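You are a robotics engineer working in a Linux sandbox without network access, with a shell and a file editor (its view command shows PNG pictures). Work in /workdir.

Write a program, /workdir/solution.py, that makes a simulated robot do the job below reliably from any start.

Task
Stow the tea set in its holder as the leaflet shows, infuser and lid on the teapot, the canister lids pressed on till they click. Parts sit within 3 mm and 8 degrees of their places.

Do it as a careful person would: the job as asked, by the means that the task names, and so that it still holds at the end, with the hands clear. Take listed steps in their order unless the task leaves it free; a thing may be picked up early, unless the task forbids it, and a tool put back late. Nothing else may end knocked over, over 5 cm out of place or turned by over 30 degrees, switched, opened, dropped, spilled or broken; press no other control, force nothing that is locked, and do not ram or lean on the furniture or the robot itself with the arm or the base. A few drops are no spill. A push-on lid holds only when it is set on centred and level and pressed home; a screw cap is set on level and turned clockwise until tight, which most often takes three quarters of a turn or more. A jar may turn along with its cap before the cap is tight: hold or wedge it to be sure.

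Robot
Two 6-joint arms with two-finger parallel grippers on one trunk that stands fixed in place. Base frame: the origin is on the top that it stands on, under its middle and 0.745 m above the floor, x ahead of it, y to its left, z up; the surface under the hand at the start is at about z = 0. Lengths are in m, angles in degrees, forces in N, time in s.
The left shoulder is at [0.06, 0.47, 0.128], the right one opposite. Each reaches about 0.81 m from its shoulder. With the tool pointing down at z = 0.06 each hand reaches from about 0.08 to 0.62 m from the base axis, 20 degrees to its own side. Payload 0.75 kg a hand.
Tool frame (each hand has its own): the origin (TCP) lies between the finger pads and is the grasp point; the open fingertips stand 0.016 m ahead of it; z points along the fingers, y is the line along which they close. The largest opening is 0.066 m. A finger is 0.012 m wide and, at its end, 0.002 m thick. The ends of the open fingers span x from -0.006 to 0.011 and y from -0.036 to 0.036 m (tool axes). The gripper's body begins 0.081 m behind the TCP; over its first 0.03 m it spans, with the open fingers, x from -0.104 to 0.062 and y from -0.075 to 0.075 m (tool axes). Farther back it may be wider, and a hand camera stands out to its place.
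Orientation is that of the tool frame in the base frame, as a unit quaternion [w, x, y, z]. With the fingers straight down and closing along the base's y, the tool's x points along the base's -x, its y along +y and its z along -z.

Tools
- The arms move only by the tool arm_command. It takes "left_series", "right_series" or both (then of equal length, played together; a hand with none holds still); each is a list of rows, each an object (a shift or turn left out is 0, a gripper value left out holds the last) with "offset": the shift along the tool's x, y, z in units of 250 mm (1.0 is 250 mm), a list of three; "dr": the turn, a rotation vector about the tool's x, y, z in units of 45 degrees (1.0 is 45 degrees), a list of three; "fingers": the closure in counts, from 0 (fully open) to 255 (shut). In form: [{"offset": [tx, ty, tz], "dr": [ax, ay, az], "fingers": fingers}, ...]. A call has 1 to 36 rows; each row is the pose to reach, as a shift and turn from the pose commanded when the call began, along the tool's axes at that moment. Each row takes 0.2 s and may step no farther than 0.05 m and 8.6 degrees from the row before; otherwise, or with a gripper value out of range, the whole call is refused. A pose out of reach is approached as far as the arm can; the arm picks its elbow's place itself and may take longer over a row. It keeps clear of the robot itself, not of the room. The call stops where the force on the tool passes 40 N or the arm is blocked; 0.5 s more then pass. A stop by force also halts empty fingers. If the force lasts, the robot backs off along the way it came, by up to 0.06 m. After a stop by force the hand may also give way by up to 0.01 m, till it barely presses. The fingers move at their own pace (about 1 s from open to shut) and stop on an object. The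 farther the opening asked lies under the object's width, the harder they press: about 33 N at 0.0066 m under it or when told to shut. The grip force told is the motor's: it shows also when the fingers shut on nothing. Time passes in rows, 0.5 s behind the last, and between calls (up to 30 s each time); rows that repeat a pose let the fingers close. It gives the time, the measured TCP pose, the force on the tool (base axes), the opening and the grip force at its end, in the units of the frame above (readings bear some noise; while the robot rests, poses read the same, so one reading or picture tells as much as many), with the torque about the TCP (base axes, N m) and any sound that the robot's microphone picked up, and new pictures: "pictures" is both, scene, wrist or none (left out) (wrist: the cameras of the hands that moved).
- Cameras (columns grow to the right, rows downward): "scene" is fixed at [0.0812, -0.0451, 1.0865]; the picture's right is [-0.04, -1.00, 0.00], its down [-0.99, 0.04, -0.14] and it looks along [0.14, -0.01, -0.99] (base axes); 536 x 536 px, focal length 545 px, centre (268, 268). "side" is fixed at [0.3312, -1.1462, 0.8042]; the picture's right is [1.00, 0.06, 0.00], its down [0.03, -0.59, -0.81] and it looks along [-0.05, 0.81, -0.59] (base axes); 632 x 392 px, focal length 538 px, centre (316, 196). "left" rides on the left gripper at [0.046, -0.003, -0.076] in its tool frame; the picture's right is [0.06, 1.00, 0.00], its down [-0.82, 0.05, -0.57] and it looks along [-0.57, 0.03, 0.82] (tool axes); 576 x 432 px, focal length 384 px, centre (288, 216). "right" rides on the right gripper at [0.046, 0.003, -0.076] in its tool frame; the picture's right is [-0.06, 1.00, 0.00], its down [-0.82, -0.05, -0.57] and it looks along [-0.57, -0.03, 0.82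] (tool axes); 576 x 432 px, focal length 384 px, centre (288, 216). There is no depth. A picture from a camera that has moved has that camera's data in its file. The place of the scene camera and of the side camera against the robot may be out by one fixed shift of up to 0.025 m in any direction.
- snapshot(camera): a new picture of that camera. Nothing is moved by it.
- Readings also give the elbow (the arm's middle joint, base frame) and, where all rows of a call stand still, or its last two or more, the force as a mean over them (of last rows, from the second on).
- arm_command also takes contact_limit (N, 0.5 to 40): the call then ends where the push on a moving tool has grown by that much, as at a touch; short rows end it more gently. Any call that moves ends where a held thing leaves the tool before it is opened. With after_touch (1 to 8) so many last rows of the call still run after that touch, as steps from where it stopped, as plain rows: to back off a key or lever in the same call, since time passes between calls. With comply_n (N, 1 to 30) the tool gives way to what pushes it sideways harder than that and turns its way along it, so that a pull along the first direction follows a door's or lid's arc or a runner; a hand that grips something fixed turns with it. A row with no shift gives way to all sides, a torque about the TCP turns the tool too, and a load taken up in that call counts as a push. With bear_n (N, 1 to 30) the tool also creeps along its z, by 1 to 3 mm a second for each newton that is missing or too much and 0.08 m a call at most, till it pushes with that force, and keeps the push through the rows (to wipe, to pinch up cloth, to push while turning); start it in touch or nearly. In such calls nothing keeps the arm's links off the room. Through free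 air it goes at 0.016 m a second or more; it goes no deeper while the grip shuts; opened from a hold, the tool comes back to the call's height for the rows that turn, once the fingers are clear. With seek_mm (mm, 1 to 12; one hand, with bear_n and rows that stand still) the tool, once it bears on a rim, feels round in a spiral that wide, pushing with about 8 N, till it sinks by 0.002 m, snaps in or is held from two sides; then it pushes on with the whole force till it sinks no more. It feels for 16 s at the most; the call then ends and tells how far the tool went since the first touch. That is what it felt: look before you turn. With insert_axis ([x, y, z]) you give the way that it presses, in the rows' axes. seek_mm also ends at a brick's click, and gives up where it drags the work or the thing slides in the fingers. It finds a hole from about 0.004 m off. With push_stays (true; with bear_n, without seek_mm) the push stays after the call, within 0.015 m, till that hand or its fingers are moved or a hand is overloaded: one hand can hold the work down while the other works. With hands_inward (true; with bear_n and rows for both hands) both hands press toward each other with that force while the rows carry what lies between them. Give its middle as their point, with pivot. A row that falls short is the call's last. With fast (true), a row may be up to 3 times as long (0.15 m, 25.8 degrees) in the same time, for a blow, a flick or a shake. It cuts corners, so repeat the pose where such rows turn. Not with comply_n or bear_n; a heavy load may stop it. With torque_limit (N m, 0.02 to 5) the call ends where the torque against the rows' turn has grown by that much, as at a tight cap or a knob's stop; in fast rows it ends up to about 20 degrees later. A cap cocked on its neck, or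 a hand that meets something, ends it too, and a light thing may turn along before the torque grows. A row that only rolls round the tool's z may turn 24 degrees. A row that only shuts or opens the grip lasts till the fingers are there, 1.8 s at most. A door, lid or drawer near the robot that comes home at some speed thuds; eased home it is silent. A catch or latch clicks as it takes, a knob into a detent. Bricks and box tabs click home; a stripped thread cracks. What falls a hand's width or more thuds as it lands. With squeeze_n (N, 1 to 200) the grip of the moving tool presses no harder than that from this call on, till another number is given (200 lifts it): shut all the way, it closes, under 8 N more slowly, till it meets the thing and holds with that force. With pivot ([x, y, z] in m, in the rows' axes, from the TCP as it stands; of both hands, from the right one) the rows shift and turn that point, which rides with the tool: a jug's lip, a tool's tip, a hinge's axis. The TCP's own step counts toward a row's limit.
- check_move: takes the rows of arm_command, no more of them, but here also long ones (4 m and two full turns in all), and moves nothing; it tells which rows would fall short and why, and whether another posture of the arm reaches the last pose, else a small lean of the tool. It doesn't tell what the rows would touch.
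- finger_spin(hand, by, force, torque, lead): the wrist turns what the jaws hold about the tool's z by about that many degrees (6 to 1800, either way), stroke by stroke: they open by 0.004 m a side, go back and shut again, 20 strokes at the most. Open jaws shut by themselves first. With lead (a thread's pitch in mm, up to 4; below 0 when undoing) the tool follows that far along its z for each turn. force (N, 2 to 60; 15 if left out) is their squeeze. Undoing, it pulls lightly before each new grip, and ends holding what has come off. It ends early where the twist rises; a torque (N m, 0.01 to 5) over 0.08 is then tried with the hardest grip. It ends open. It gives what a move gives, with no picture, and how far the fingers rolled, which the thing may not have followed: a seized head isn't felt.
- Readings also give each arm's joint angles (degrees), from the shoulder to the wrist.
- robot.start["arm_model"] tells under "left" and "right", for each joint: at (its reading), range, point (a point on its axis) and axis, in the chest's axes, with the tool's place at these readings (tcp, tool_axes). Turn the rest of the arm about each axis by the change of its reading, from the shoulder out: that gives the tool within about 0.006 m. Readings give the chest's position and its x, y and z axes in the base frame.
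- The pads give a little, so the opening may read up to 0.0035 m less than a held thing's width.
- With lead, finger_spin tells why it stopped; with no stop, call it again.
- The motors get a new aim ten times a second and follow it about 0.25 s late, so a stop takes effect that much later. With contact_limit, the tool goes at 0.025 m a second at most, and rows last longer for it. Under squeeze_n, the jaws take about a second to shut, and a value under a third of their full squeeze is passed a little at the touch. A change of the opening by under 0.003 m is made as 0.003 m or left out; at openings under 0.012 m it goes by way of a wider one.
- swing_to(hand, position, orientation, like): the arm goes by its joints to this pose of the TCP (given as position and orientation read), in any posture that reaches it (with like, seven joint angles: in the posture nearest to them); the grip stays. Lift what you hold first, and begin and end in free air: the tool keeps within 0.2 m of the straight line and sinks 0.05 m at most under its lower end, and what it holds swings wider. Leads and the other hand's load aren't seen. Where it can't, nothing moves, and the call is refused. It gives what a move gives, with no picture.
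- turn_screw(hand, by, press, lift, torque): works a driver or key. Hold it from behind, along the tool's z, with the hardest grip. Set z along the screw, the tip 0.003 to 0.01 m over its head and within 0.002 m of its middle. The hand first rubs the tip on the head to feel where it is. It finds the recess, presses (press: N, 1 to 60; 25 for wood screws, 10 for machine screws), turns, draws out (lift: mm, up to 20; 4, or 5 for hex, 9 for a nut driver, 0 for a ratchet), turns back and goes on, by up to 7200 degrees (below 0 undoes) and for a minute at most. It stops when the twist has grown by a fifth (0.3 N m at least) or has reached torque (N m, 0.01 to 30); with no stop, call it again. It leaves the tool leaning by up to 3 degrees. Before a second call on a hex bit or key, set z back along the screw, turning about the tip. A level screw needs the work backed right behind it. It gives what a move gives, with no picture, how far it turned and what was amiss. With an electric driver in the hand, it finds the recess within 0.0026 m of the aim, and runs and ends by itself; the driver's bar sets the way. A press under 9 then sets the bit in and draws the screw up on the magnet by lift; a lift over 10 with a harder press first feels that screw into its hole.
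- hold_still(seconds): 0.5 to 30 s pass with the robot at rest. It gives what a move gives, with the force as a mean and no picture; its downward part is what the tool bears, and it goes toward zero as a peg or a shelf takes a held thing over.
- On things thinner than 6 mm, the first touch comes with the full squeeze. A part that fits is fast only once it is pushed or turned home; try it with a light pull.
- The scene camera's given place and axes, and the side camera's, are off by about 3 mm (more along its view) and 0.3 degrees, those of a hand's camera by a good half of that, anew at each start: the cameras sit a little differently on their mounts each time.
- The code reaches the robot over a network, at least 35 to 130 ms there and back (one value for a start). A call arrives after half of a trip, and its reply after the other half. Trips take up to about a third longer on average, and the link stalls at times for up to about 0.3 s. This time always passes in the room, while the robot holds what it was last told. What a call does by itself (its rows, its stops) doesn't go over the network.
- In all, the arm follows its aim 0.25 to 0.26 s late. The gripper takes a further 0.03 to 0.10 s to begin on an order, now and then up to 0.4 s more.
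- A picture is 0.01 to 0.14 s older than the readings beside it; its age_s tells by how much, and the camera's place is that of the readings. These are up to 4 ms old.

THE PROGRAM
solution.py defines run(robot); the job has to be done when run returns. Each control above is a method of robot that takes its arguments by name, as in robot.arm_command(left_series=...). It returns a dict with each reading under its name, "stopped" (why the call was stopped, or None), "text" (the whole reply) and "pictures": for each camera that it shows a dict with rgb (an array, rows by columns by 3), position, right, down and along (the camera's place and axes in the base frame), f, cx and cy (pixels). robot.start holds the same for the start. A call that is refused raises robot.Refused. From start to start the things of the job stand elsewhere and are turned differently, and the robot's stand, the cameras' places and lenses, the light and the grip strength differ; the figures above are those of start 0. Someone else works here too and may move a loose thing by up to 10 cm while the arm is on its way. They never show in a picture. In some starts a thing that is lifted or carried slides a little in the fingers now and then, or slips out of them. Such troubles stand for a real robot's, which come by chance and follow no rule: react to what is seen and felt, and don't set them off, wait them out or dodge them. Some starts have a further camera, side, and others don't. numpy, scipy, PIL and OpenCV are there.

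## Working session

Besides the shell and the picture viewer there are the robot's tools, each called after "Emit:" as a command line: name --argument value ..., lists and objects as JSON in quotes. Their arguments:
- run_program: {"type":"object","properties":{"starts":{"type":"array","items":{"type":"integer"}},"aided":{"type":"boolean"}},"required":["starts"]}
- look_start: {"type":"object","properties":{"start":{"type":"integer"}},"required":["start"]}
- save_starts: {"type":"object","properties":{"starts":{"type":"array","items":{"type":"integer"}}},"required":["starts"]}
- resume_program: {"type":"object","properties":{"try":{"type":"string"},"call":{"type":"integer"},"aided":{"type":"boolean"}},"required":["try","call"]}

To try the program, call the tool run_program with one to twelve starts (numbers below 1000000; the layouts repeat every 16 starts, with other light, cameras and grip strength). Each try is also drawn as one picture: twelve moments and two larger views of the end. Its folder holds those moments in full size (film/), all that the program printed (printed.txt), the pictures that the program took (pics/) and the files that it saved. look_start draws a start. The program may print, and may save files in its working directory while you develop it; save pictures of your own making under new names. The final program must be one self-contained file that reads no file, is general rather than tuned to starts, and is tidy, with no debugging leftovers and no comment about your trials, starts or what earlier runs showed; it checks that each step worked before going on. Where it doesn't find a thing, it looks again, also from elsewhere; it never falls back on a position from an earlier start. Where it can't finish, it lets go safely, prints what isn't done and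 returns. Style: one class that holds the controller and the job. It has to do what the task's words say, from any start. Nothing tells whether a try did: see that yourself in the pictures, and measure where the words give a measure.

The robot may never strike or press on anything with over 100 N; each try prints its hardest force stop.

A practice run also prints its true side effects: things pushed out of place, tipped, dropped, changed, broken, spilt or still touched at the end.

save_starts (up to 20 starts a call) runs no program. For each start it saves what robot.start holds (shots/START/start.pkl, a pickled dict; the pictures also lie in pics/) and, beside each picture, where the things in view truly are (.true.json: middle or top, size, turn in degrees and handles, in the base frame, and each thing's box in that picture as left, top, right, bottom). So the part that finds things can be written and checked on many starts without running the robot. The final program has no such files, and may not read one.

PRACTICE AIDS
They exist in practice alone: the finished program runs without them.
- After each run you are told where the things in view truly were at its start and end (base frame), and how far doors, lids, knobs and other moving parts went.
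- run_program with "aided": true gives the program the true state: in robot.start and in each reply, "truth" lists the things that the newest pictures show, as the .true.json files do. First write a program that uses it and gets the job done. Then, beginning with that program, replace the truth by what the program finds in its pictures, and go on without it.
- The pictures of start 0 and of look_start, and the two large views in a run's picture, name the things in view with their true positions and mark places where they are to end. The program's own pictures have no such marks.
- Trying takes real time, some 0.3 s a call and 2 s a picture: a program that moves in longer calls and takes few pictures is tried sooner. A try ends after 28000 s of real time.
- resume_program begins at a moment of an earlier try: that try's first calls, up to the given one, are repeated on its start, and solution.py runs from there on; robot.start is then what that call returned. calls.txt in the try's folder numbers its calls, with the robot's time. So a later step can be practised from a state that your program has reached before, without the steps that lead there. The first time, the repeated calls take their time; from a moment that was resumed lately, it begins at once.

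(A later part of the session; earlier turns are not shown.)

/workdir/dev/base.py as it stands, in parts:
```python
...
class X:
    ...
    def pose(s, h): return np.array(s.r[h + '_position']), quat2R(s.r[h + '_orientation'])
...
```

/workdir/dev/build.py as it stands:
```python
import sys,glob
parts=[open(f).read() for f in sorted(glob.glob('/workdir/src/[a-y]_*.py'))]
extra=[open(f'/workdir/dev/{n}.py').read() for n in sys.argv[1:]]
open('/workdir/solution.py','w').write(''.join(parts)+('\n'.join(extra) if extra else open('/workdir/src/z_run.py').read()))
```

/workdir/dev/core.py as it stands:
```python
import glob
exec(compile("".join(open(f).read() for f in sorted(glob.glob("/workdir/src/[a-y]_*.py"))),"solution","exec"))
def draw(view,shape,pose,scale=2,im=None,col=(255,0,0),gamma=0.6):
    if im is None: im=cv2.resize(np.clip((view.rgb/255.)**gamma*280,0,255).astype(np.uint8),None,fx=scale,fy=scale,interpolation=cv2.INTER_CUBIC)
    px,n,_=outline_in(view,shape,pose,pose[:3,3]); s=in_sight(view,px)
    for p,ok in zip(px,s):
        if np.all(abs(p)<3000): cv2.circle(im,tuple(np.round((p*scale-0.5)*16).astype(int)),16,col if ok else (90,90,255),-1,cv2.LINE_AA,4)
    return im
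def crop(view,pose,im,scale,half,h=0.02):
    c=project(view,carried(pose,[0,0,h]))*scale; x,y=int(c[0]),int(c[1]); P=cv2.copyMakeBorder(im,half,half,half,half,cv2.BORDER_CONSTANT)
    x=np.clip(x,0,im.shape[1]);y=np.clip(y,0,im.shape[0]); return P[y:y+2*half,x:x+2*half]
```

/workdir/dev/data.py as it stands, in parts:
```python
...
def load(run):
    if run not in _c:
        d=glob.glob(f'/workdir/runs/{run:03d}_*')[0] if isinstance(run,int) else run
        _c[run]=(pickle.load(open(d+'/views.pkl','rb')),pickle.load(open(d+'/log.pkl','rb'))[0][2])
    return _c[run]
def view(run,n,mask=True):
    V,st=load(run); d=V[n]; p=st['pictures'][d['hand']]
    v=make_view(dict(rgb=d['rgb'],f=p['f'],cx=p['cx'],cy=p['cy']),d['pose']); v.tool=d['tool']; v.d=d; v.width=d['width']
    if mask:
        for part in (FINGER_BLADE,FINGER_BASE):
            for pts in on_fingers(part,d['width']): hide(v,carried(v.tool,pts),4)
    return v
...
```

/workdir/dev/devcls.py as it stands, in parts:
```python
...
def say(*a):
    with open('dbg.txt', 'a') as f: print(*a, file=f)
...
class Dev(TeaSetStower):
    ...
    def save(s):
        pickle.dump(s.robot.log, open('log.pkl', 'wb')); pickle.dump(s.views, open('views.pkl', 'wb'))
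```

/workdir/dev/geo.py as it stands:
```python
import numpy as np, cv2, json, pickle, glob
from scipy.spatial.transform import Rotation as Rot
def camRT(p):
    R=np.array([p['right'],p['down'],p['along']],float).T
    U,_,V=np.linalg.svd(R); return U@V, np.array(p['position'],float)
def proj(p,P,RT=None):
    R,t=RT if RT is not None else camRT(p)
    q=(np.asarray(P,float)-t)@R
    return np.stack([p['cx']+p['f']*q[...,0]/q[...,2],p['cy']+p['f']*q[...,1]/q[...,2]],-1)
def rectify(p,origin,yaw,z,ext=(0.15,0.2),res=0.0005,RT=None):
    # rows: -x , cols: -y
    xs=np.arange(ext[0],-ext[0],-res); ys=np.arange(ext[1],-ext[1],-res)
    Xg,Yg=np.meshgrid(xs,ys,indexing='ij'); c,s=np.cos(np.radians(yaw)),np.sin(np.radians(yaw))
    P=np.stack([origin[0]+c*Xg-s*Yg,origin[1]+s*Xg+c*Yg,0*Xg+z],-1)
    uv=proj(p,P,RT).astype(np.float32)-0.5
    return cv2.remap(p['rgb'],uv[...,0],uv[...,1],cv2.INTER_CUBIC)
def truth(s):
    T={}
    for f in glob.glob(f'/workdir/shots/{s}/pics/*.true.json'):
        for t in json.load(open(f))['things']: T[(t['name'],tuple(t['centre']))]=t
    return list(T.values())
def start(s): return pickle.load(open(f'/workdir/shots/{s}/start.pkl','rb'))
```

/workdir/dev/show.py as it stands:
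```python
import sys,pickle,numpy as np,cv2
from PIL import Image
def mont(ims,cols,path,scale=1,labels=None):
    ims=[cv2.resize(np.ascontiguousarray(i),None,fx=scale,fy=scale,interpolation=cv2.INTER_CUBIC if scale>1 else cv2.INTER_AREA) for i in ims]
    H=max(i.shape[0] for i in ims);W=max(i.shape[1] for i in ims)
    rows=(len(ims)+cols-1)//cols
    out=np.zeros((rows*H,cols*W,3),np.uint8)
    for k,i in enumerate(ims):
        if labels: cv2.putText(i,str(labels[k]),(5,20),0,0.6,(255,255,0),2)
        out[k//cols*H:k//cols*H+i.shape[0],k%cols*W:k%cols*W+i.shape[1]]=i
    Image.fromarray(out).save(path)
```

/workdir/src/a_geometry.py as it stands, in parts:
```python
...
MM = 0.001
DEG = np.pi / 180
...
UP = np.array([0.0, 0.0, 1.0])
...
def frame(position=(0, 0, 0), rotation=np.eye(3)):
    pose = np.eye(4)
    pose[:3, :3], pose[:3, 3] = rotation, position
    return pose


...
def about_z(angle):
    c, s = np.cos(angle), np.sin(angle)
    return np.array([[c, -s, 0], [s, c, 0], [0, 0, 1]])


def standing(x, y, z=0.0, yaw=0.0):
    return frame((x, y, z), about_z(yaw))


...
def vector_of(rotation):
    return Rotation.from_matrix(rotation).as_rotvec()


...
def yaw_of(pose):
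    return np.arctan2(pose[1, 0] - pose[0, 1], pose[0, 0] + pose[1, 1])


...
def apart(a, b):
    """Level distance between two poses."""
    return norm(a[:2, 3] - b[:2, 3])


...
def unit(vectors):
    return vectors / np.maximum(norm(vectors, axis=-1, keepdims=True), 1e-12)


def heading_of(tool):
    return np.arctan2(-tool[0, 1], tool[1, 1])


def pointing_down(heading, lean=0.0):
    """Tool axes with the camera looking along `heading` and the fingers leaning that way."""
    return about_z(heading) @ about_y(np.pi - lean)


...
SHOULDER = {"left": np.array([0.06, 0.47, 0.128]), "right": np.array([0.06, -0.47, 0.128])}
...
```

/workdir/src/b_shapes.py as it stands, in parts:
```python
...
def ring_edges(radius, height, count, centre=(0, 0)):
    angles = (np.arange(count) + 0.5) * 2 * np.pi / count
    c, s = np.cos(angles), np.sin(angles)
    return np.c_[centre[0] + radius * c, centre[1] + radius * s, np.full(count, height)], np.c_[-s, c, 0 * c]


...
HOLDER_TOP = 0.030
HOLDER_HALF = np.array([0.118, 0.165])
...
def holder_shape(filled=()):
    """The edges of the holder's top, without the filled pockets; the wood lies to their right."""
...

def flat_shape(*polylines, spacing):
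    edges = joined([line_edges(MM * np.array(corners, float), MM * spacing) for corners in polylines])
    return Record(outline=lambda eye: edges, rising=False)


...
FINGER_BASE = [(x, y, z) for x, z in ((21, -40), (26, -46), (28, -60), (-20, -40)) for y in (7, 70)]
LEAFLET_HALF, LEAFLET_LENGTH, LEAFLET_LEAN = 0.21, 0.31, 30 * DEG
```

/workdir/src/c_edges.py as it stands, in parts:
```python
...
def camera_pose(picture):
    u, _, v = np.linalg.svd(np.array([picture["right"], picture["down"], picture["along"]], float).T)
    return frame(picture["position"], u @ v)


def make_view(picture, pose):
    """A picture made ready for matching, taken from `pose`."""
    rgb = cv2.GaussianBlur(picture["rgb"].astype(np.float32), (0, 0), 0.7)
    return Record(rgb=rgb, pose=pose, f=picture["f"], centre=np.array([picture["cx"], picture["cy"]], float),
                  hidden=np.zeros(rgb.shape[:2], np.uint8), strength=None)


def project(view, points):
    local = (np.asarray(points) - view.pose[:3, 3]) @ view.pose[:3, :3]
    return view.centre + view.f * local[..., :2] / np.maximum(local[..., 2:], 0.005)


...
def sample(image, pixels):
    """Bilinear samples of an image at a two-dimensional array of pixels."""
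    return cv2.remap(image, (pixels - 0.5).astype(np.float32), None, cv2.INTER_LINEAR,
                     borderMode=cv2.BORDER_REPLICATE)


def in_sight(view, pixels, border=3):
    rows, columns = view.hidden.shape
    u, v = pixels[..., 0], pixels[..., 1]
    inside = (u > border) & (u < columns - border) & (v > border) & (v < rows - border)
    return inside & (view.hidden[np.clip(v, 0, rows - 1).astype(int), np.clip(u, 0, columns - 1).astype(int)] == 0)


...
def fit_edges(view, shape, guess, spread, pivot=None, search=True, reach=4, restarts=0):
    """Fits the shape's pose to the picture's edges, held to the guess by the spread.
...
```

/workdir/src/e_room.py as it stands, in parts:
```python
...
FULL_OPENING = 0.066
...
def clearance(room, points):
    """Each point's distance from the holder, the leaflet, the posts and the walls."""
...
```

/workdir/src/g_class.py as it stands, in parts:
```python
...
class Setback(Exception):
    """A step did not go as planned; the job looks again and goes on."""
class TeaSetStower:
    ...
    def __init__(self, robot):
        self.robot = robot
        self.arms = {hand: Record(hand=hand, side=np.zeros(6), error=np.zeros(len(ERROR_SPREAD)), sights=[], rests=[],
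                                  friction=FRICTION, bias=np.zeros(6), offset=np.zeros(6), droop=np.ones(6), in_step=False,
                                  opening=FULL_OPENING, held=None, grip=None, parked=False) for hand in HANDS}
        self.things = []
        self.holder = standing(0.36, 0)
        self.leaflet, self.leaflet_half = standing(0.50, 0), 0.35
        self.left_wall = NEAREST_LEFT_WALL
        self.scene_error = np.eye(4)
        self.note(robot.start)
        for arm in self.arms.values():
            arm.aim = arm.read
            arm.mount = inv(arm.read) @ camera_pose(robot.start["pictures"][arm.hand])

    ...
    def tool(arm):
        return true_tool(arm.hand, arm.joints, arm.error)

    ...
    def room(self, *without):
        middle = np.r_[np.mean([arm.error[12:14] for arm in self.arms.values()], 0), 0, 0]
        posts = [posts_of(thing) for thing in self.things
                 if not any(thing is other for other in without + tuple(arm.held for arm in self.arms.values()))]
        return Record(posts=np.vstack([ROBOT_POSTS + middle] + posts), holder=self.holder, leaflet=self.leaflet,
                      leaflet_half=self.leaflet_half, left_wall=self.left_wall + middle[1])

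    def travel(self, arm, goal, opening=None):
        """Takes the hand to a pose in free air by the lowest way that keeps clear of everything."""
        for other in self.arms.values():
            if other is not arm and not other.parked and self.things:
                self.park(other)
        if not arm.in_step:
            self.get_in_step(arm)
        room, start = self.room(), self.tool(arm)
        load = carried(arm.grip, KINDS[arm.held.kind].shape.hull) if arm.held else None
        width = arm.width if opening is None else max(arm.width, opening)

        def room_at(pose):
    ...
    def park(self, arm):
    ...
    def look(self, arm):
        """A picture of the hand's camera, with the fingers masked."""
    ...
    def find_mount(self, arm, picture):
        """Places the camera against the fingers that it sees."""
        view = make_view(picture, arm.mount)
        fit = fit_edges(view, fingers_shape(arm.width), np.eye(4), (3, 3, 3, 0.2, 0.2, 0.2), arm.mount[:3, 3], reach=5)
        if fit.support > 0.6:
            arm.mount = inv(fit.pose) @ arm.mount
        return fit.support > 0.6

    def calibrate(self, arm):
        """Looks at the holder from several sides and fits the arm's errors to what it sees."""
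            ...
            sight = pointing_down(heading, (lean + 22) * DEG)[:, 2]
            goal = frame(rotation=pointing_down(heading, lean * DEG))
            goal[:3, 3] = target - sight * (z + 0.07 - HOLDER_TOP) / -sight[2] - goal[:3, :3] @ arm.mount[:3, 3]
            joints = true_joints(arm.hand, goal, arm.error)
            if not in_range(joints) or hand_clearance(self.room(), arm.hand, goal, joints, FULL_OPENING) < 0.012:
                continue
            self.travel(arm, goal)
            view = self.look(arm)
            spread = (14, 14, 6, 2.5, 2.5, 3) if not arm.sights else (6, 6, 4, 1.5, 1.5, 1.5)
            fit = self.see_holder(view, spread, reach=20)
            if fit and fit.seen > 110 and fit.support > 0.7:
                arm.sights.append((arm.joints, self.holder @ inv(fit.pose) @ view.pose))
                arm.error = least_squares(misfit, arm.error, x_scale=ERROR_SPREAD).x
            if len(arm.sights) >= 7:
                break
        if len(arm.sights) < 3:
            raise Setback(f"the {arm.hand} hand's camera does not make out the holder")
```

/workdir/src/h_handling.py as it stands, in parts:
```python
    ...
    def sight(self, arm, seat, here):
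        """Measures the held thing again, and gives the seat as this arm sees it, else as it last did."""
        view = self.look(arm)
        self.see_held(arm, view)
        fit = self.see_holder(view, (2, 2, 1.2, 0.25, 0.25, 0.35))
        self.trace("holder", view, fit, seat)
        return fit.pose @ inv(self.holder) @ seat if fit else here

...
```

```bash
cd /workdir; cat runs/016_start13/dbg.txt
```

```text
mount True
mount True
left 7 [ 0.05 -0.07  0.43 -2.32  0.77 -4.16 -0.06 -0.06  0.04  0.26  0.07  0.05] [9.54 5.59 1.05] [-0.16  0.08  0.01  0.1  -0.    0.05] fr [0.24 0.66 0.5  0.18 0.09 0.34] [1.   0.92 1.16 1.   0.69 1.  ] [-0.   -0.    0.03  0.04 -0.01 -0.08]
right 7 [-0.67  0.48 -0.07  1.21 -0.55 -0.45 -0.05  0.08  0.03  0.07  0.04  0.05] [-5.5   1.58 -0.52] [ 0.07 -0.52 -0.15  0.09 -0.03 -0.11] fr [0.24 0.62 0.53 0.21 0.15 0.46] [1.   0.95 1.04 1.   1.06 1.  ] [0.07 0.06 0.   0.02 0.13 0.03]
===== gold canister
plan 2.360774034064097 0.24607339999999978 right lean 18.000000000000007
  36   70.5 thing sup 0.84 n 97 [-2.27 -0.94 -0.    0.01 -0.01  0.  ] tilt 0.0
  38   72.6 thing sup 0.84 n 98 [ 0.08  0.12  0.33  0.07 -0.03  0.  ] tilt 0.1
  38   72.6 steer [-0.03 -0.55  0.29  0.    0.    0.  ]
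  40   77.0 gripped gold canister w 41.4 [-0.86  1.22  1.68  0.02  0.07 -0.06]
  43   82.4 thing sup 0.89 n 79 [ 0.5   1.01 -0.41  0.07 -0.15  0.  ] tilt 0.4
  43   82.4 holder sup 0.90 n 38 [-0.04 -0.03  0.08  0.   -0.02 -0.08]
  45   84.6 thing sup 0.93 n 79 [ 0.06 -0.05  0.07 -0.   -0.08  0.  ] tilt 0.2
  45   84.6 holder sup 0.86 n 36 [-0.05 -0.07  0.19  0.01  0.   -0.07]
  45   84.6 steer [ 0.03  1.11 25.27  0.    0.    0.  ]
  46   86.0 steer [-0.   -0.33 23.95  0.    0.    0.  ]
  47   88.2 lowered to 13.0 [ 0.31  0.22 13.24  0.24 -0.27 -0.49] F [0.1, 0.4, 0.8] w 41.4
  48   90.3 lowered to -2.0 [ 0.11  0.17 -0.28  0.33 -0.35 -0.54] F [-0.2, -0.6, 4.9] w 41.4
  52   96.3 thing sup 0.76 n 97 [-0.15 -0.26  0.43 -0.14  0.56 -0.  ] tilt 0.3
  52   96.3 holder sup 0.98 n 106 [ 0.33 -0.14  0.09 -0.02 -0.06  0.01]
seated [ -0.46   0.02   0.24   0.25   0.23 -30.61] [{'name': 'gold tea canister', 'centre': [0.422, -0.124, 0.042], 'size': [0.043, 0.043, 0.06], 'yaw': 134.0, 'tilt': 0, 'foot_top_z': [0.012, 0.072]}]
===== gold lid
plan 0.00870882232972795 0.06449979000000017 right lean 0.0
  54   99.6 thing sup 0.78 n 106 [-2.44  3.18 -0.23 -0.09  0.06 -0.  ] tilt 0.1
  56  101.7 thing sup 0.79 n 106 [ 0.    0.32  0.17 -0.1   0.06 -0.  ] tilt 0.2
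  56  101.7 steer [-0.34  0.53 -0.3   0.    0.    0.  ]
  58  105.9 gripped gold lid w 44.0 [ 0.6   0.08  1.88  0.42  0.18 -0.26]
  61  111.9 thing sup 0.79 n 72 [ 0.01 -0.26 -0.18 -0.27  0.45 -0.  ] tilt 0.2
  61  111.9 holder sup 0.98 n 49 [ 0.29  0.34  0.07 -0.   -0.01  0.02]
  63  114.0 thing sup 0.77 n 72 [ 0.03 -0.04 -0.   -0.15 -0.1  -0.  ] tilt 0.3
  63  114.0 holder sup 0.98 n 43 [ 0.1   0.2   0.01 -0.02  0.02 -0.02]
  63  114.0 steer [ 0.86 -1.35 18.39  0.    0.    0.  ]
  64  115.4 steer [-0.21  0.87 15.02  0.    0.    0.  ]
  65  116.5 steer [ 0.79 -0.41 14.91  0.    0.    0.  ]
  66  117.5 steer [ 0.72 -0.48 14.81  0.    0.    0.  ]
  67  118.5 steer [ 1.1  -0.38 14.61  0.    0.    0.  ]
  68  119.6 steer [ 1.   -0.47 14.41  0.    0.    0.  ]
  69  120.7 steer [ 0.86 -0.19 14.11  0.    0.    0.  ]
  70  122.9 lowered to 5.0 [-0.07  0.64  7.02  0.43  0.15 -0.4 ] F [-0.4, -0.3, 0.1] w 44.0
  71  124.8 lowered to -2.0 [ 0.19  0.73  0.91  0.47  0.05 -0.42] F [0.2, 0.1, 6.2] w 44.0
  72  124.8 thing sup 0.79 n 72 [-0.18 -0.02  0.11  0.09  0.46  0.  ] tilt 0.8
   # 73 arm_command heard: snap
  73  126.3 lowered to -4.0 [ 0.76  0.52 -0.38  0.71  0.45 -0.42] F [0.0, -1.2, 9.4] w 44.0
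  74  126.3 thing sup 0.78 n 70 [-0.11 -0.17  0.09 -1.08  0.67 -0.  ] tilt 1.2
[ 0.65  0.35 -0.29 -0.37  1.12 -0.41]
  75  128.5 lowered to -7.0 [ 0.9   0.59 -0.39 -0.27  0.91 -0.42] F [-2.1, -2.3, 13.5] w 44.0
  76  128.5 thing sup 0.78 n 69 [-0.   -0.08  0.02 -0.32  0.22 -0.  ] tilt 1.3
[ 0.9   0.51 -0.37 -0.59  1.13 -0.42]
  77  130.7 lowered to -10.0 [ 1.11  0.97 -0.57 -0.05  0.75 -0.32] F [-3.7, -2.9, 18.1] w 44.0
  78  130.7 thing sup 0.77 n 67 [-0.19 -0.17  0.3  -1.13  0.48 -0.  ] tilt 1.7
[ 0.93  0.8  -0.26 -1.17  1.23 -0.31]
  79  133.0 lowered to -13.0 [ 1.61  1.87 -3.25 -0.01  0.62 -0.55] F [-3.3, -3.6, 19.6] w 44.0
  80  133.0 thing sup 0.74 n 64 [-0.8  -0.88  2.91 -1.08  0.44 -0.  ] tilt 1.6
[ 0.82  0.99 -0.32 -1.09  1.07 -0.54]
  81  134.6 lowered to 0.0 [ 0.75  0.84 -0.54 -0.79  0.7  -0.55] F [1.1, 0.3, 10.6] w 44.0
  85  140.3 thing sup 0.72 n 106 [-0.46 -0.83  1.    0.56 -0.29 -0.  ] tilt 0.5
  85  140.3 holder sup 0.98 n 101 [-0.03 -0.2   0.04  0.01  0.05  0.04]
seated [ 0.16  0.57  0.45 -0.36  0.29 29.39] [{'name': 'gold tea canister', 'centre': [0.423, -0.123, 0.042], 'size': [0.043, 0.043, 0.06], 'yaw': 135.0, 'tilt': 0, 'foot_top_z': [0.012, 0.072]}]
```

```bash
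cd /workdir/dev; python - <<'E'
import pickle
L=pickle.load(open('../runs/016_start13/log.pkl','rb'))
r=L[73][2]; print({k:v for k,v in r.items() if k not in('text','truth') and not k.startswith(('left','right'))}); print(r['text'][-300:])
print(L[72][2].keys())
E
cat > t10.py <<'E'
from core import *
from geo import start,truth
from show import mont
I=[]
for s in range(12):
    st=start(s); I.append(st['pictures']['scene']['rgb'])
mont(I,4,'../v/a.png',0.9,list(range(12)))
E
python t10.py
```

```text
{'stopped': None, 'time': 126.3, 'chest position': [0.0001, -0.0, 0.1281], 'chest axes': [[1.0, 0.0, 0.0001], [0.0, 1.0, 0.0], [-0.0001, 0.0, 1.0]], 'heard': 'snap'}
p_force: 33.1
right_joint angles: [44.0, 32.5, 0.0, 70.8, -1.0, 76.6, 4.3]
right_elbow: [0.2119, -0.3231, 0.3491]
right joints allow a turn about the tool's z of: [170.0, -180.0]
chest position: [0.0001, -0.0, 0.1281]
chest axes: [[1.0, 0.0, 0.0001], [0.0, 1.0, 0.0], [-0.0001, 0.0, 1.0]]
heard: snap
dict_keys(['stopped', 'text', 'taken', 'truth'])
```

View /workdir/v/a.png

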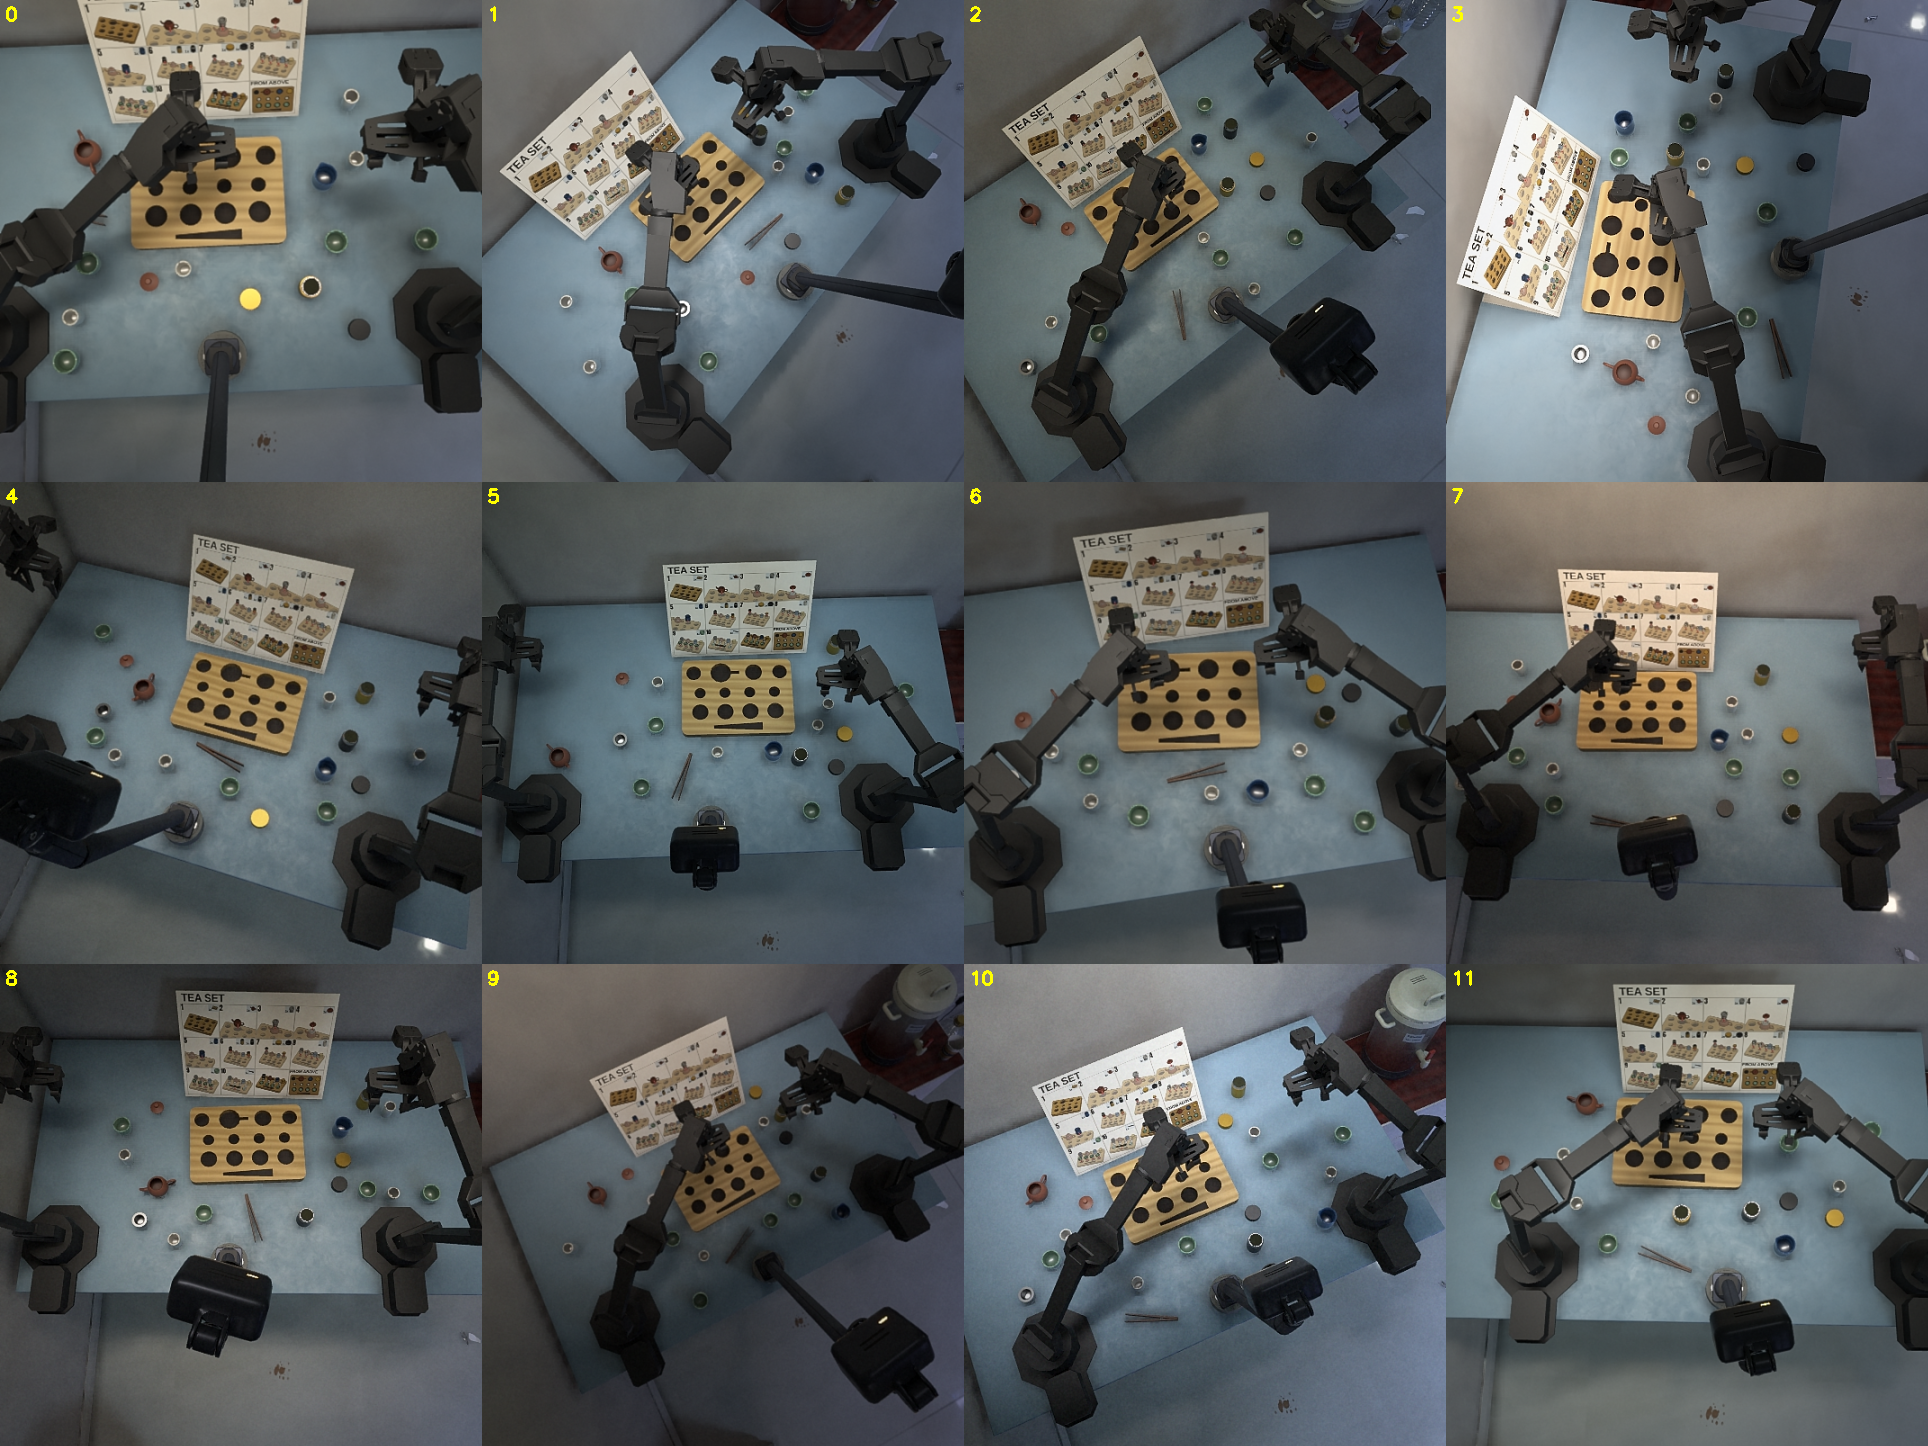

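```bash
cd /workdir; cat dev/leaf.py; cat > src/f_finding.py <<'E'


# ------------------------------------------------------------------------------------- finding

def top_view(view, height, corner, size, step):
    """The picture laid out on a level plane: the points, their colours, and which of them are in sight."""
    x, y = np.meshgrid(corner[0] + step * np.arange(size[0]), corner[1] + step * np.arange(size[1]), indexing="ij")
    points = np.stack([x, y, np.full(x.shape, height)], -1)
    pixels = project(view, points)
    return points, sample(view.rgb, pixels), in_sight(view, pixels)


def find_holder(view, filled=()):
    """The holder as the scene camera sees it, or None: a wooden board with the pockets' outlines."""
    step = 4 * MM
    points, colours, seen = top_view(view, HOLDER_TOP, (0, -0.5), (175, 250), step)
    warmth = np.log((colours[..., 0] + 5) / (colours[..., 2] + 5)) * seen
    wood = np.clip((warmth - 0.25) / 0.25, 0, 1).astype(np.float32)
    offsets = step * np.stack(np.meshgrid(*[np.arange(-56, 57)] * 2, indexing="ij"), -1)
    guesses = []
    for yaw in DEG * np.arange(-45, 46, 5):
        beyond = np.max(abs(offsets @ about_z(yaw)[:2, :2]) - HOLDER_HALF, -1)
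        match = cv2.filter2D(wood, -1, np.float32((beyond < 0) * 2 - (beyond < 0.02)), borderType=cv2.BORDER_CONSTANT)
        guesses.append((match.max(), yaw, points.reshape(-1, 3)[match.argmax()]))
    fits = [fit_edges(view, holder_shape(filled), standing(x, y, 0, yaw), (8, 8, 15, 0.1, 0.1, 3), reach=4, restarts=3)
            for _, yaw, (x, y, _) in sorted(guesses, key=lambda guess: -guess[0])[:3]]
    best = max(fits, key=lambda fit: fit.support)
    return best.pose if best.support > 0.45 else None


def leaflet_corners():
    top = (LEAFLET_LENGTH * np.sin(LEAFLET_LEAN), LEAFLET_LENGTH * np.cos(LEAFLET_LEAN))
    return np.array([(x, side * LEAFLET_HALF, z) for (x, z), side in (((0, 0), 1), ((0, 0), -1), (top, -1), (top, 1))])


def find_leaflet(view, holder):
    """The foot of the leaflet, which leans behind the holder, or None."""
    corners = leaflet_corners() / MM
    shape = flat_shape([*corners, corners[0]], spacing=8, rising=True)
    fits = [fit_edges(view, shape, standing(x, holder[1, 3] + y, holder[2, 3]), (10, 15, 2, 0.1, 1, 2), reach=4)
            for x in (0.50, 0.53, 0.56) for y in (-0.06, -0.02, 0.02, 0.06)]
    best = max(fits, key=lambda fit: fit.support)
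    return best if best.support > 0.5 else None
E
python - <<'E'
p='/workdir/src/b_shapes.py'; s=open(p).read()
s=s.replace("def flat_shape(*polylines, spacing):","def flat_shape(*polylines, spacing, rising):").replace("""for corners in polylines])
    return Record(outline=lambda eye: edges, rising=False)""","""for corners in polylines])
    return Record(outline=lambda eye: edges, rising=rising)""")
open(p,'w').write(s)
E
cd dev; cat > t11.py <<'E'
from core import *
from geo import start,truth
from show import mont
import time
I=[]
for s in range(16):
    st=start(s); p=st['pictures']['scene']; v=make_view(p,camera_pose(p)); t0=time.time()
    H=find_holder(v); T=[t for t in truth(s) if 'holder' in t['name']][0]
    if H is None: print(s,None); continue
    L=find_leaflet(v,H)
    print(s,((H[:3,3]-np.r_[T['centre'][:2],0])*1e3).round(1),round(yaw_of(H)/DEG-T['yaw']-90,1),'%.1fs'%(time.time()-t0),L and (round(L.support,2),(L.pose[:3,3]-H[:3,3]+np.r_[T['centre'][:2],0]).round(3),T['centre'][1],(vector_of(L.pose[:3,:3])/DEG).round(1)))
    im=draw(v,holder_shape(),H,1)
    if L: c=leaflet_corners()/MM; im=draw(v,flat_shape([*c,c[0]],spacing=8,rising=True),L.pose,1,im)
    I.append(im)
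mont(I[:8],4,'../v/a.png',0.9)
E
python t11.py
```

```text
from refine import *
np.set_printoptions(precision=3)
P={'004_start13':[((776-632,244),(1107-632,699-536)),((892-632,175),(1100-632,847-536)),((703-632,159),(1219-632,624-536)),((854-632,64),(1260-632,783-536))],
'005_start8':[((1468-1264,149),(1601-1264,686-536)),((1459-1264,29),(1633-1264,615-536)),((1642-1264,33),(1719-1264,660-536)),((1508-1264,355),(1455-1264,585-536)),((1495-1264,415),(1441-1264,578-536))],
'002_start0':[((124,137),(412,668-536)),((331,127),(426,764-536))]}
for run,pts in P.items():
    L=pickle.load(open(f'/workdir/runs/{run}/log.pkl','rb'))
    A=make_view(L[3][2]['pictures']['scene'],camera_pose(L[3][2]['pictures']['scene']));B=make_view(L[4][2]['pictures']['side'],camera_pose(L[4][2]['pictures']['side']))
    print(run,[ (t['centre'],t['yaw']) for t in L[0][2]['truth'] if 'holder' in t['name']])
    for a,b in pts:
        o=least_squares(lambda x:np.r_[project(A,x)-a,project(B,x)-b],[.4,0,.1]); print(o.x,np.abs(o.fun).max().round(1))
0 [-4.9 -3.  23. ] 0.1 0.3s None
1 [ 9.8 -2.7 22.5] -0.2 0.3s None
2 [-6.6  1.6 14.6] -0.3 0.3s None
3 [-0.5 -3.9 15.6] 0.2 0.3s None
4 [ 1.1 -8.  21.2] 0.4 0.3s None
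5 [-5.1  3.7 11. ] 0.2 0.3s None
6 [-5.7 -3.1 19.2] -0.2 0.3s None
7 [ 4.8  2.6 19.4] -0.3 0.3s None
8 [ 6.2  1.8 29.2] 0.5 0.2s None
9 [ 1.6  5.  11.7] 0.3 0.3s None
10 [-6.4 -0.5 10.7] -0.1 0.3s None
11 [ 2.   1.1 21.9] 0.3 0.3s None
12 [ 3.4 -0.4 11.5] 0.4 0.3s None
13 [-0.4 -0.4 16.4] 0.7 0.3s None
14 [-0.3 -2.   9.8] -0.5 0.3s None
15 [ 1.9 -0.4 16.1] 0.1 0.3s None
```

View /workdir/v/a.png

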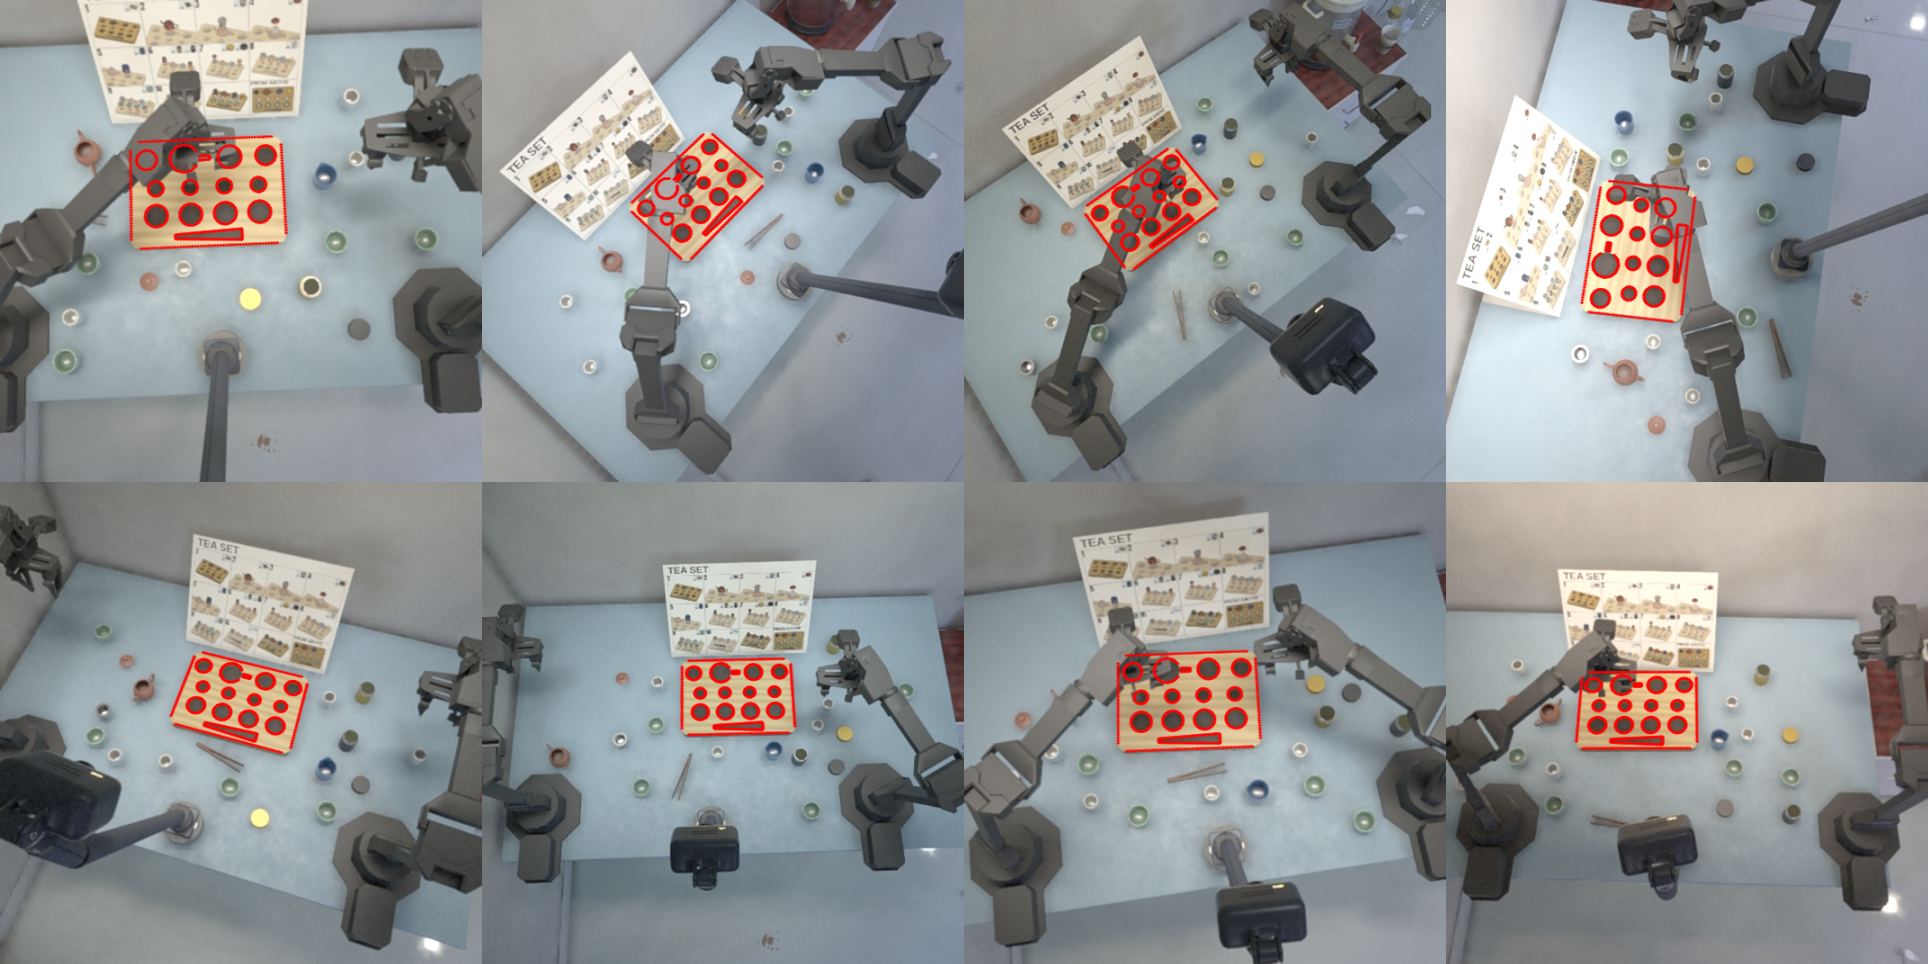

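```bash
cd /workdir/dev; cat > t12.py <<'E'
from core import *
import core
from geo import start,truth
from show import mont
import time
I=[]
for s in range(16):
    st=start(s); p=st['pictures']['scene']; v=make_view(p,camera_pose(p)); t0=time.time()
    H=find_holder(v); T=[t for t in truth(s) if 'holder' in t['name']][0]
    out=[]
    for Ln in (280,290,300,310,320):
      for half in (200,210):
        top=(Ln*0.5,Ln*0.866); c=np.array([(x, side * half, z) for (x, z), side in (((0, 0), 1), (top, 1), (top, -1), ((0, 0), -1))])
        sh=flat_shape([*c,c[0]],spacing=8,rising=True)
        fits = [fit_edges(v, sh, standing(x, H[1, 3] + y, H[2, 3]), (10, 15, 2, 0.1, 1.5, 2), reach=4) for x in (0.53,) for y in (-0.04, 0, 0.04)]
        L=max(fits,key=lambda f:f.support); out.append((L.support,Ln,half,L,sh))
    su,Ln,half,L,sh=max(out,key=lambda o:o[0])
    print(s,Ln,half,round(L.support,2),(L.pose[:3,3]-H[:3,3]+np.r_[T['centre'][:2],0]).round(3),T['centre'][:2],(vector_of(L.pose[:3,:3])/DEG).round(1))
    I.append(draw(v,sh,L.pose,1))
mont(I[:4],4,'../v/a.png',0.9)
E
python t12.py
```

```text
0 310 210 0.84 [0.522 0.02  0.001] [0.347, 0.02] [ 0.  -1.2  0.1]
1 310 200 0.72 [ 0.525  0.068 -0.001] [0.368, -0.017] [-0.  -2.7 -1.2]
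2 310 210 0.94 [ 0.512 -0.02  -0.002] [0.356, -0.001] [ 0.  -2.7  2.3]
3 310 210 0.95 [ 0.521  0.031 -0.   ] [0.366, 0.047] [-0.  -1.5 -0.8]
4 310 210 0.94 [ 0.524 -0.03  -0.002] [0.36, -0.037] [-0.  -3.8  0.1]
5 310 210 0.98 [ 0.526 -0.101 -0.001] [0.377, -0.088] [ 0.  -2.5 -0. ]
6 310 210 0.89 [ 0.522  0.021 -0.001] [0.353, 0.036] [-0.  -2.1  0.2]
7 310 210 0.72 [ 0.522  0.12  -0.   ] [0.383, 0.122] [ 0.  -2.5  0.1]
8 310 210 0.97 [ 0.514 -0.068 -0.002] [0.35, -0.047] [ 0.  -3.8 -0.8]
9 310 210 0.91 [ 0.526  0.011 -0.   ] [0.325, 0.001] [-0.  -2.   0.8]
10 300 210 0.74 [0.511 0.045 0.001] [0.347, 0.02] [-0.  -2.2  1.5]
11 310 210 0.9 [ 0.528  0.067 -0.   ] [0.376, 0.125] [ 0.  -2.8  1. ]
12 300 200 0.74 [ 0.52   0.035 -0.   ] [0.348, 0.113] [-0.   1.1 -0.9]
13 310 210 0.96 [ 0.515  0.031 -0.001] [0.357, 0.012] [-0.  -2.9  1.5]
14 310 210 0.91 [ 0.523  0.12  -0.001] [0.357, 0.108] [-0.  -2.5 -0.1]
15 300 210 0.84 [0.518 0.15  0.003] [0.366, 0.124] [-0.   0.7 -0.6]
```

```bash
cd /workdir; python - <<'E'
p='src/b_shapes.py'; s=open(p).read()
s=s.replace("0.21, 0.31, 30 * DEG","0.21, 0.31, 27.5 * DEG")
open(p,'w').write(s)
p='src/f_finding.py'; s=open(p).read()
i=s.index('def leaflet_corners')
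s=s[:i]+'''def find_leaflet(view, holder):
    """The foot of the leaflet, which leans behind the holder, or None."""
    shape = flat_shape(np.vstack([LEAFLET_CORNERS, LEAFLET_CORNERS[:1]]) / MM, spacing=8, rising=True)
    fits = [fit_edges(view, shape, standing(x, holder[1, 3] + y, holder[2, 3]), (10, 12, 2, 0.1, 1, 1.5), reach=4)
            for x in (0.51, 0.54) for y in np.linspace(-0.1, 0.1, 9)]
    best = max(fits, key=lambda fit: fit.support)
    return best.pose if best.support > 0.7 else None
'''
open(p,'w').write(s)
p='src/b_shapes.py'; s=open(p).read()
s=s.rstrip('\n')+'''
LEAFLET_CORNERS = np.array([(up * np.sin(LEAFLET_LEAN), side * LEAFLET_HALF, up * np.cos(LEAFLET_LEAN))
                            for up, side in ((0, 1), (LEAFLET_LENGTH, 1), (LEAFLET_LENGTH, -1), (0, -1))])

'''
open(p,'w').write(s)
p='src/g_class.py'; s=open(p).read()
s=s.replace('''        middle = np.r_[np.mean([arm.error[12:14] for arm in self.arms.values()], 0), 0, 0]
''','').replace("ROBOT_POSTS + middle]","ROBOT_POSTS]").replace("self.left_wall + middle[1])","self.left_wall)")
s=s.replace("if other is not arm and not other.parked and self.things:","if other is not arm and not other.parked and self.calibrated:")
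s=s.replace("        self.scene_error = np.eye(4)\n","        self.calibrated = False\n")
s=s.replace("spread = (14, 14, 6, 2.5, 2.5, 3) if not arm.sights","spread = (17, 17, 6, 3, 3, 3) if not arm.sights")
s=s.rstrip('\n')+'''

    def get_bearings(self):
        """Finds the holder and the leaflet from above, then calibrates both arms on the holder."""
        for arm in self.arms.values():
            self.park(arm)
        picture = self.robot.snapshot(camera="scene")["pictures"]["scene"]
        view = make_view(picture, camera_pose(picture))
        holder = find_holder(view)
        if holder is None:
            raise Setback("the scene camera does not show the holder")
        leaflet = find_leaflet(view, holder)
        self.holder = standing(*holder[:2, 3], 0, yaw_of(holder))
        if leaflet is not None:
            self.leaflet, self.leaflet_half = standing(*leaflet[:2, 3], 0, yaw_of(leaflet)), LEAFLET_HALF
        for arm in self.arms.values():
            arm.sights = []
            self.calibrate(arm)
            self.park(arm)
        shift = np.mean([arm.error[12:14] for arm in self.arms.values()], 0)
        for arm in self.arms.values():
            arm.error[12:14] -= shift
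        self.holder[:2, 3] -= shift
        self.leaflet[:2, 3] -= shift
        self.calibrated = True

    def vantage(self, target, height):
        """An arm and a pose from which its camera looks at the target past the fingertips, or None."""
        room, choices = self.room(), []
        for arm, turn, lean in itertools.product(self.arms.values(), (0, 50, -50, 110, -110), (-22, -10, 3, 15)):
            heading = np.arctan2(*(target - SHOULDER[arm.hand])[1::-1]) + turn * DEG
            ray = pointing_down(heading, (lean + 25) * DEG)[:, 2]
            pose = frame(target + ray * height / ray[2], pointing_down(heading, lean * DEG))
            effort = self.effort(arm, room, [pose], FULL_OPENING) + ((lean + 15) / 20) ** 2 + arm.parked
            choices.append((effort + 10 * apart(pose, frame(SHOULDER[arm.hand])), arm, pose))
        effort, arm, pose = min(choices, key=lambda choice: choice[0])
        return (arm, pose) if np.isfinite(effort) else None

    def sweep(self, first, height):
        """Gives pictures from above that cover the table, beginning near a point."""
        cells = np.array([(x, y, 0) for x in np.arange(-0.02, 0.61, 0.03) for y in np.arange(-0.6, 0.61, 0.03)])
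        room = self.room(*self.things)
        cells = cells[clearance(room, cells + 0.01 * UP) > 0.012]
        while len(cells):
            nearest = np.argmin(norm(cells - first, axis=1))
            target = cells[norm(cells - cells[nearest], axis=1) < 0.13].mean(0)
            choice = self.vantage(target, height)
            covered = norm(cells - cells[nearest], axis=1) < 0.04
            if choice:
                self.travel(*choice, FULL_OPENING)
                view = self.look(choice[0])
                yield view
                covered |= in_full_view(view, cells)
            cells, first = cells[~covered], first + 0.5 * (target - first)
'''
open(p,'w').write(s)
p='src/f_finding.py'; s=open(p).read()
s+='''

def in_full_view(view, spots):
    """Whether a thing that stands on each spot would show whole, near and from well above."""
    round_about = np.vstack([ring_edges(0.03, height, 6)[0] for height in (0, 0.05)])
    rays = view.pose[:3, 3] - spots
    return (in_sight(view, project(view, spots[:, None] + round_about)).all(1)
            & (norm(rays, axis=1) < 0.48) & (unit(rays)[:, 2] > 0.65))
'''
open(p,'w').write(s)
E
cat > dev/x_sweep.py <<'E'

def run(robot):
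    s = Dev(robot)
    try:
        for arm in s.arms.values(): say('mount', s.find_mount(arm, robot.start['pictures'][arm.hand]))
        s.get_bearings()
        say('holder', s.holder[:2, 3] * 1e3, yaw_of(s.holder) / DEG, 'leaflet', s.leaflet[:2, 3], s.leaflet_half)
        for arm in s.arms.values(): say(arm.hand, len(arm.sights), arm.error[:12] / DEG, arm.error[12:15] * 1e3, arm.error[15:] / DEG, 'fr', arm.friction / DEG, arm.droop, arm.bias / DEG)
        say('calibrated', s.robot.n, s.robot.t)
        for v in s.sweep(np.array([0.5, -0.3, 0]), 0.21):
            say('view', v.n, s.robot.t, v.hand, v.tool[:3, 3], heading_of(v.tool) / DEG); s.views[v.n]['sweep'] = True; s.views[v.n]['leaflet'] = s.leaflet
        for arm in s.arms.values(): s.park(arm)
    except Exception: say(traceback.format_exc()); print(traceback.format_exc())
    finally: s.save()
E
python dev/build.py devcls x_sweep
```

```text
(no output)
```

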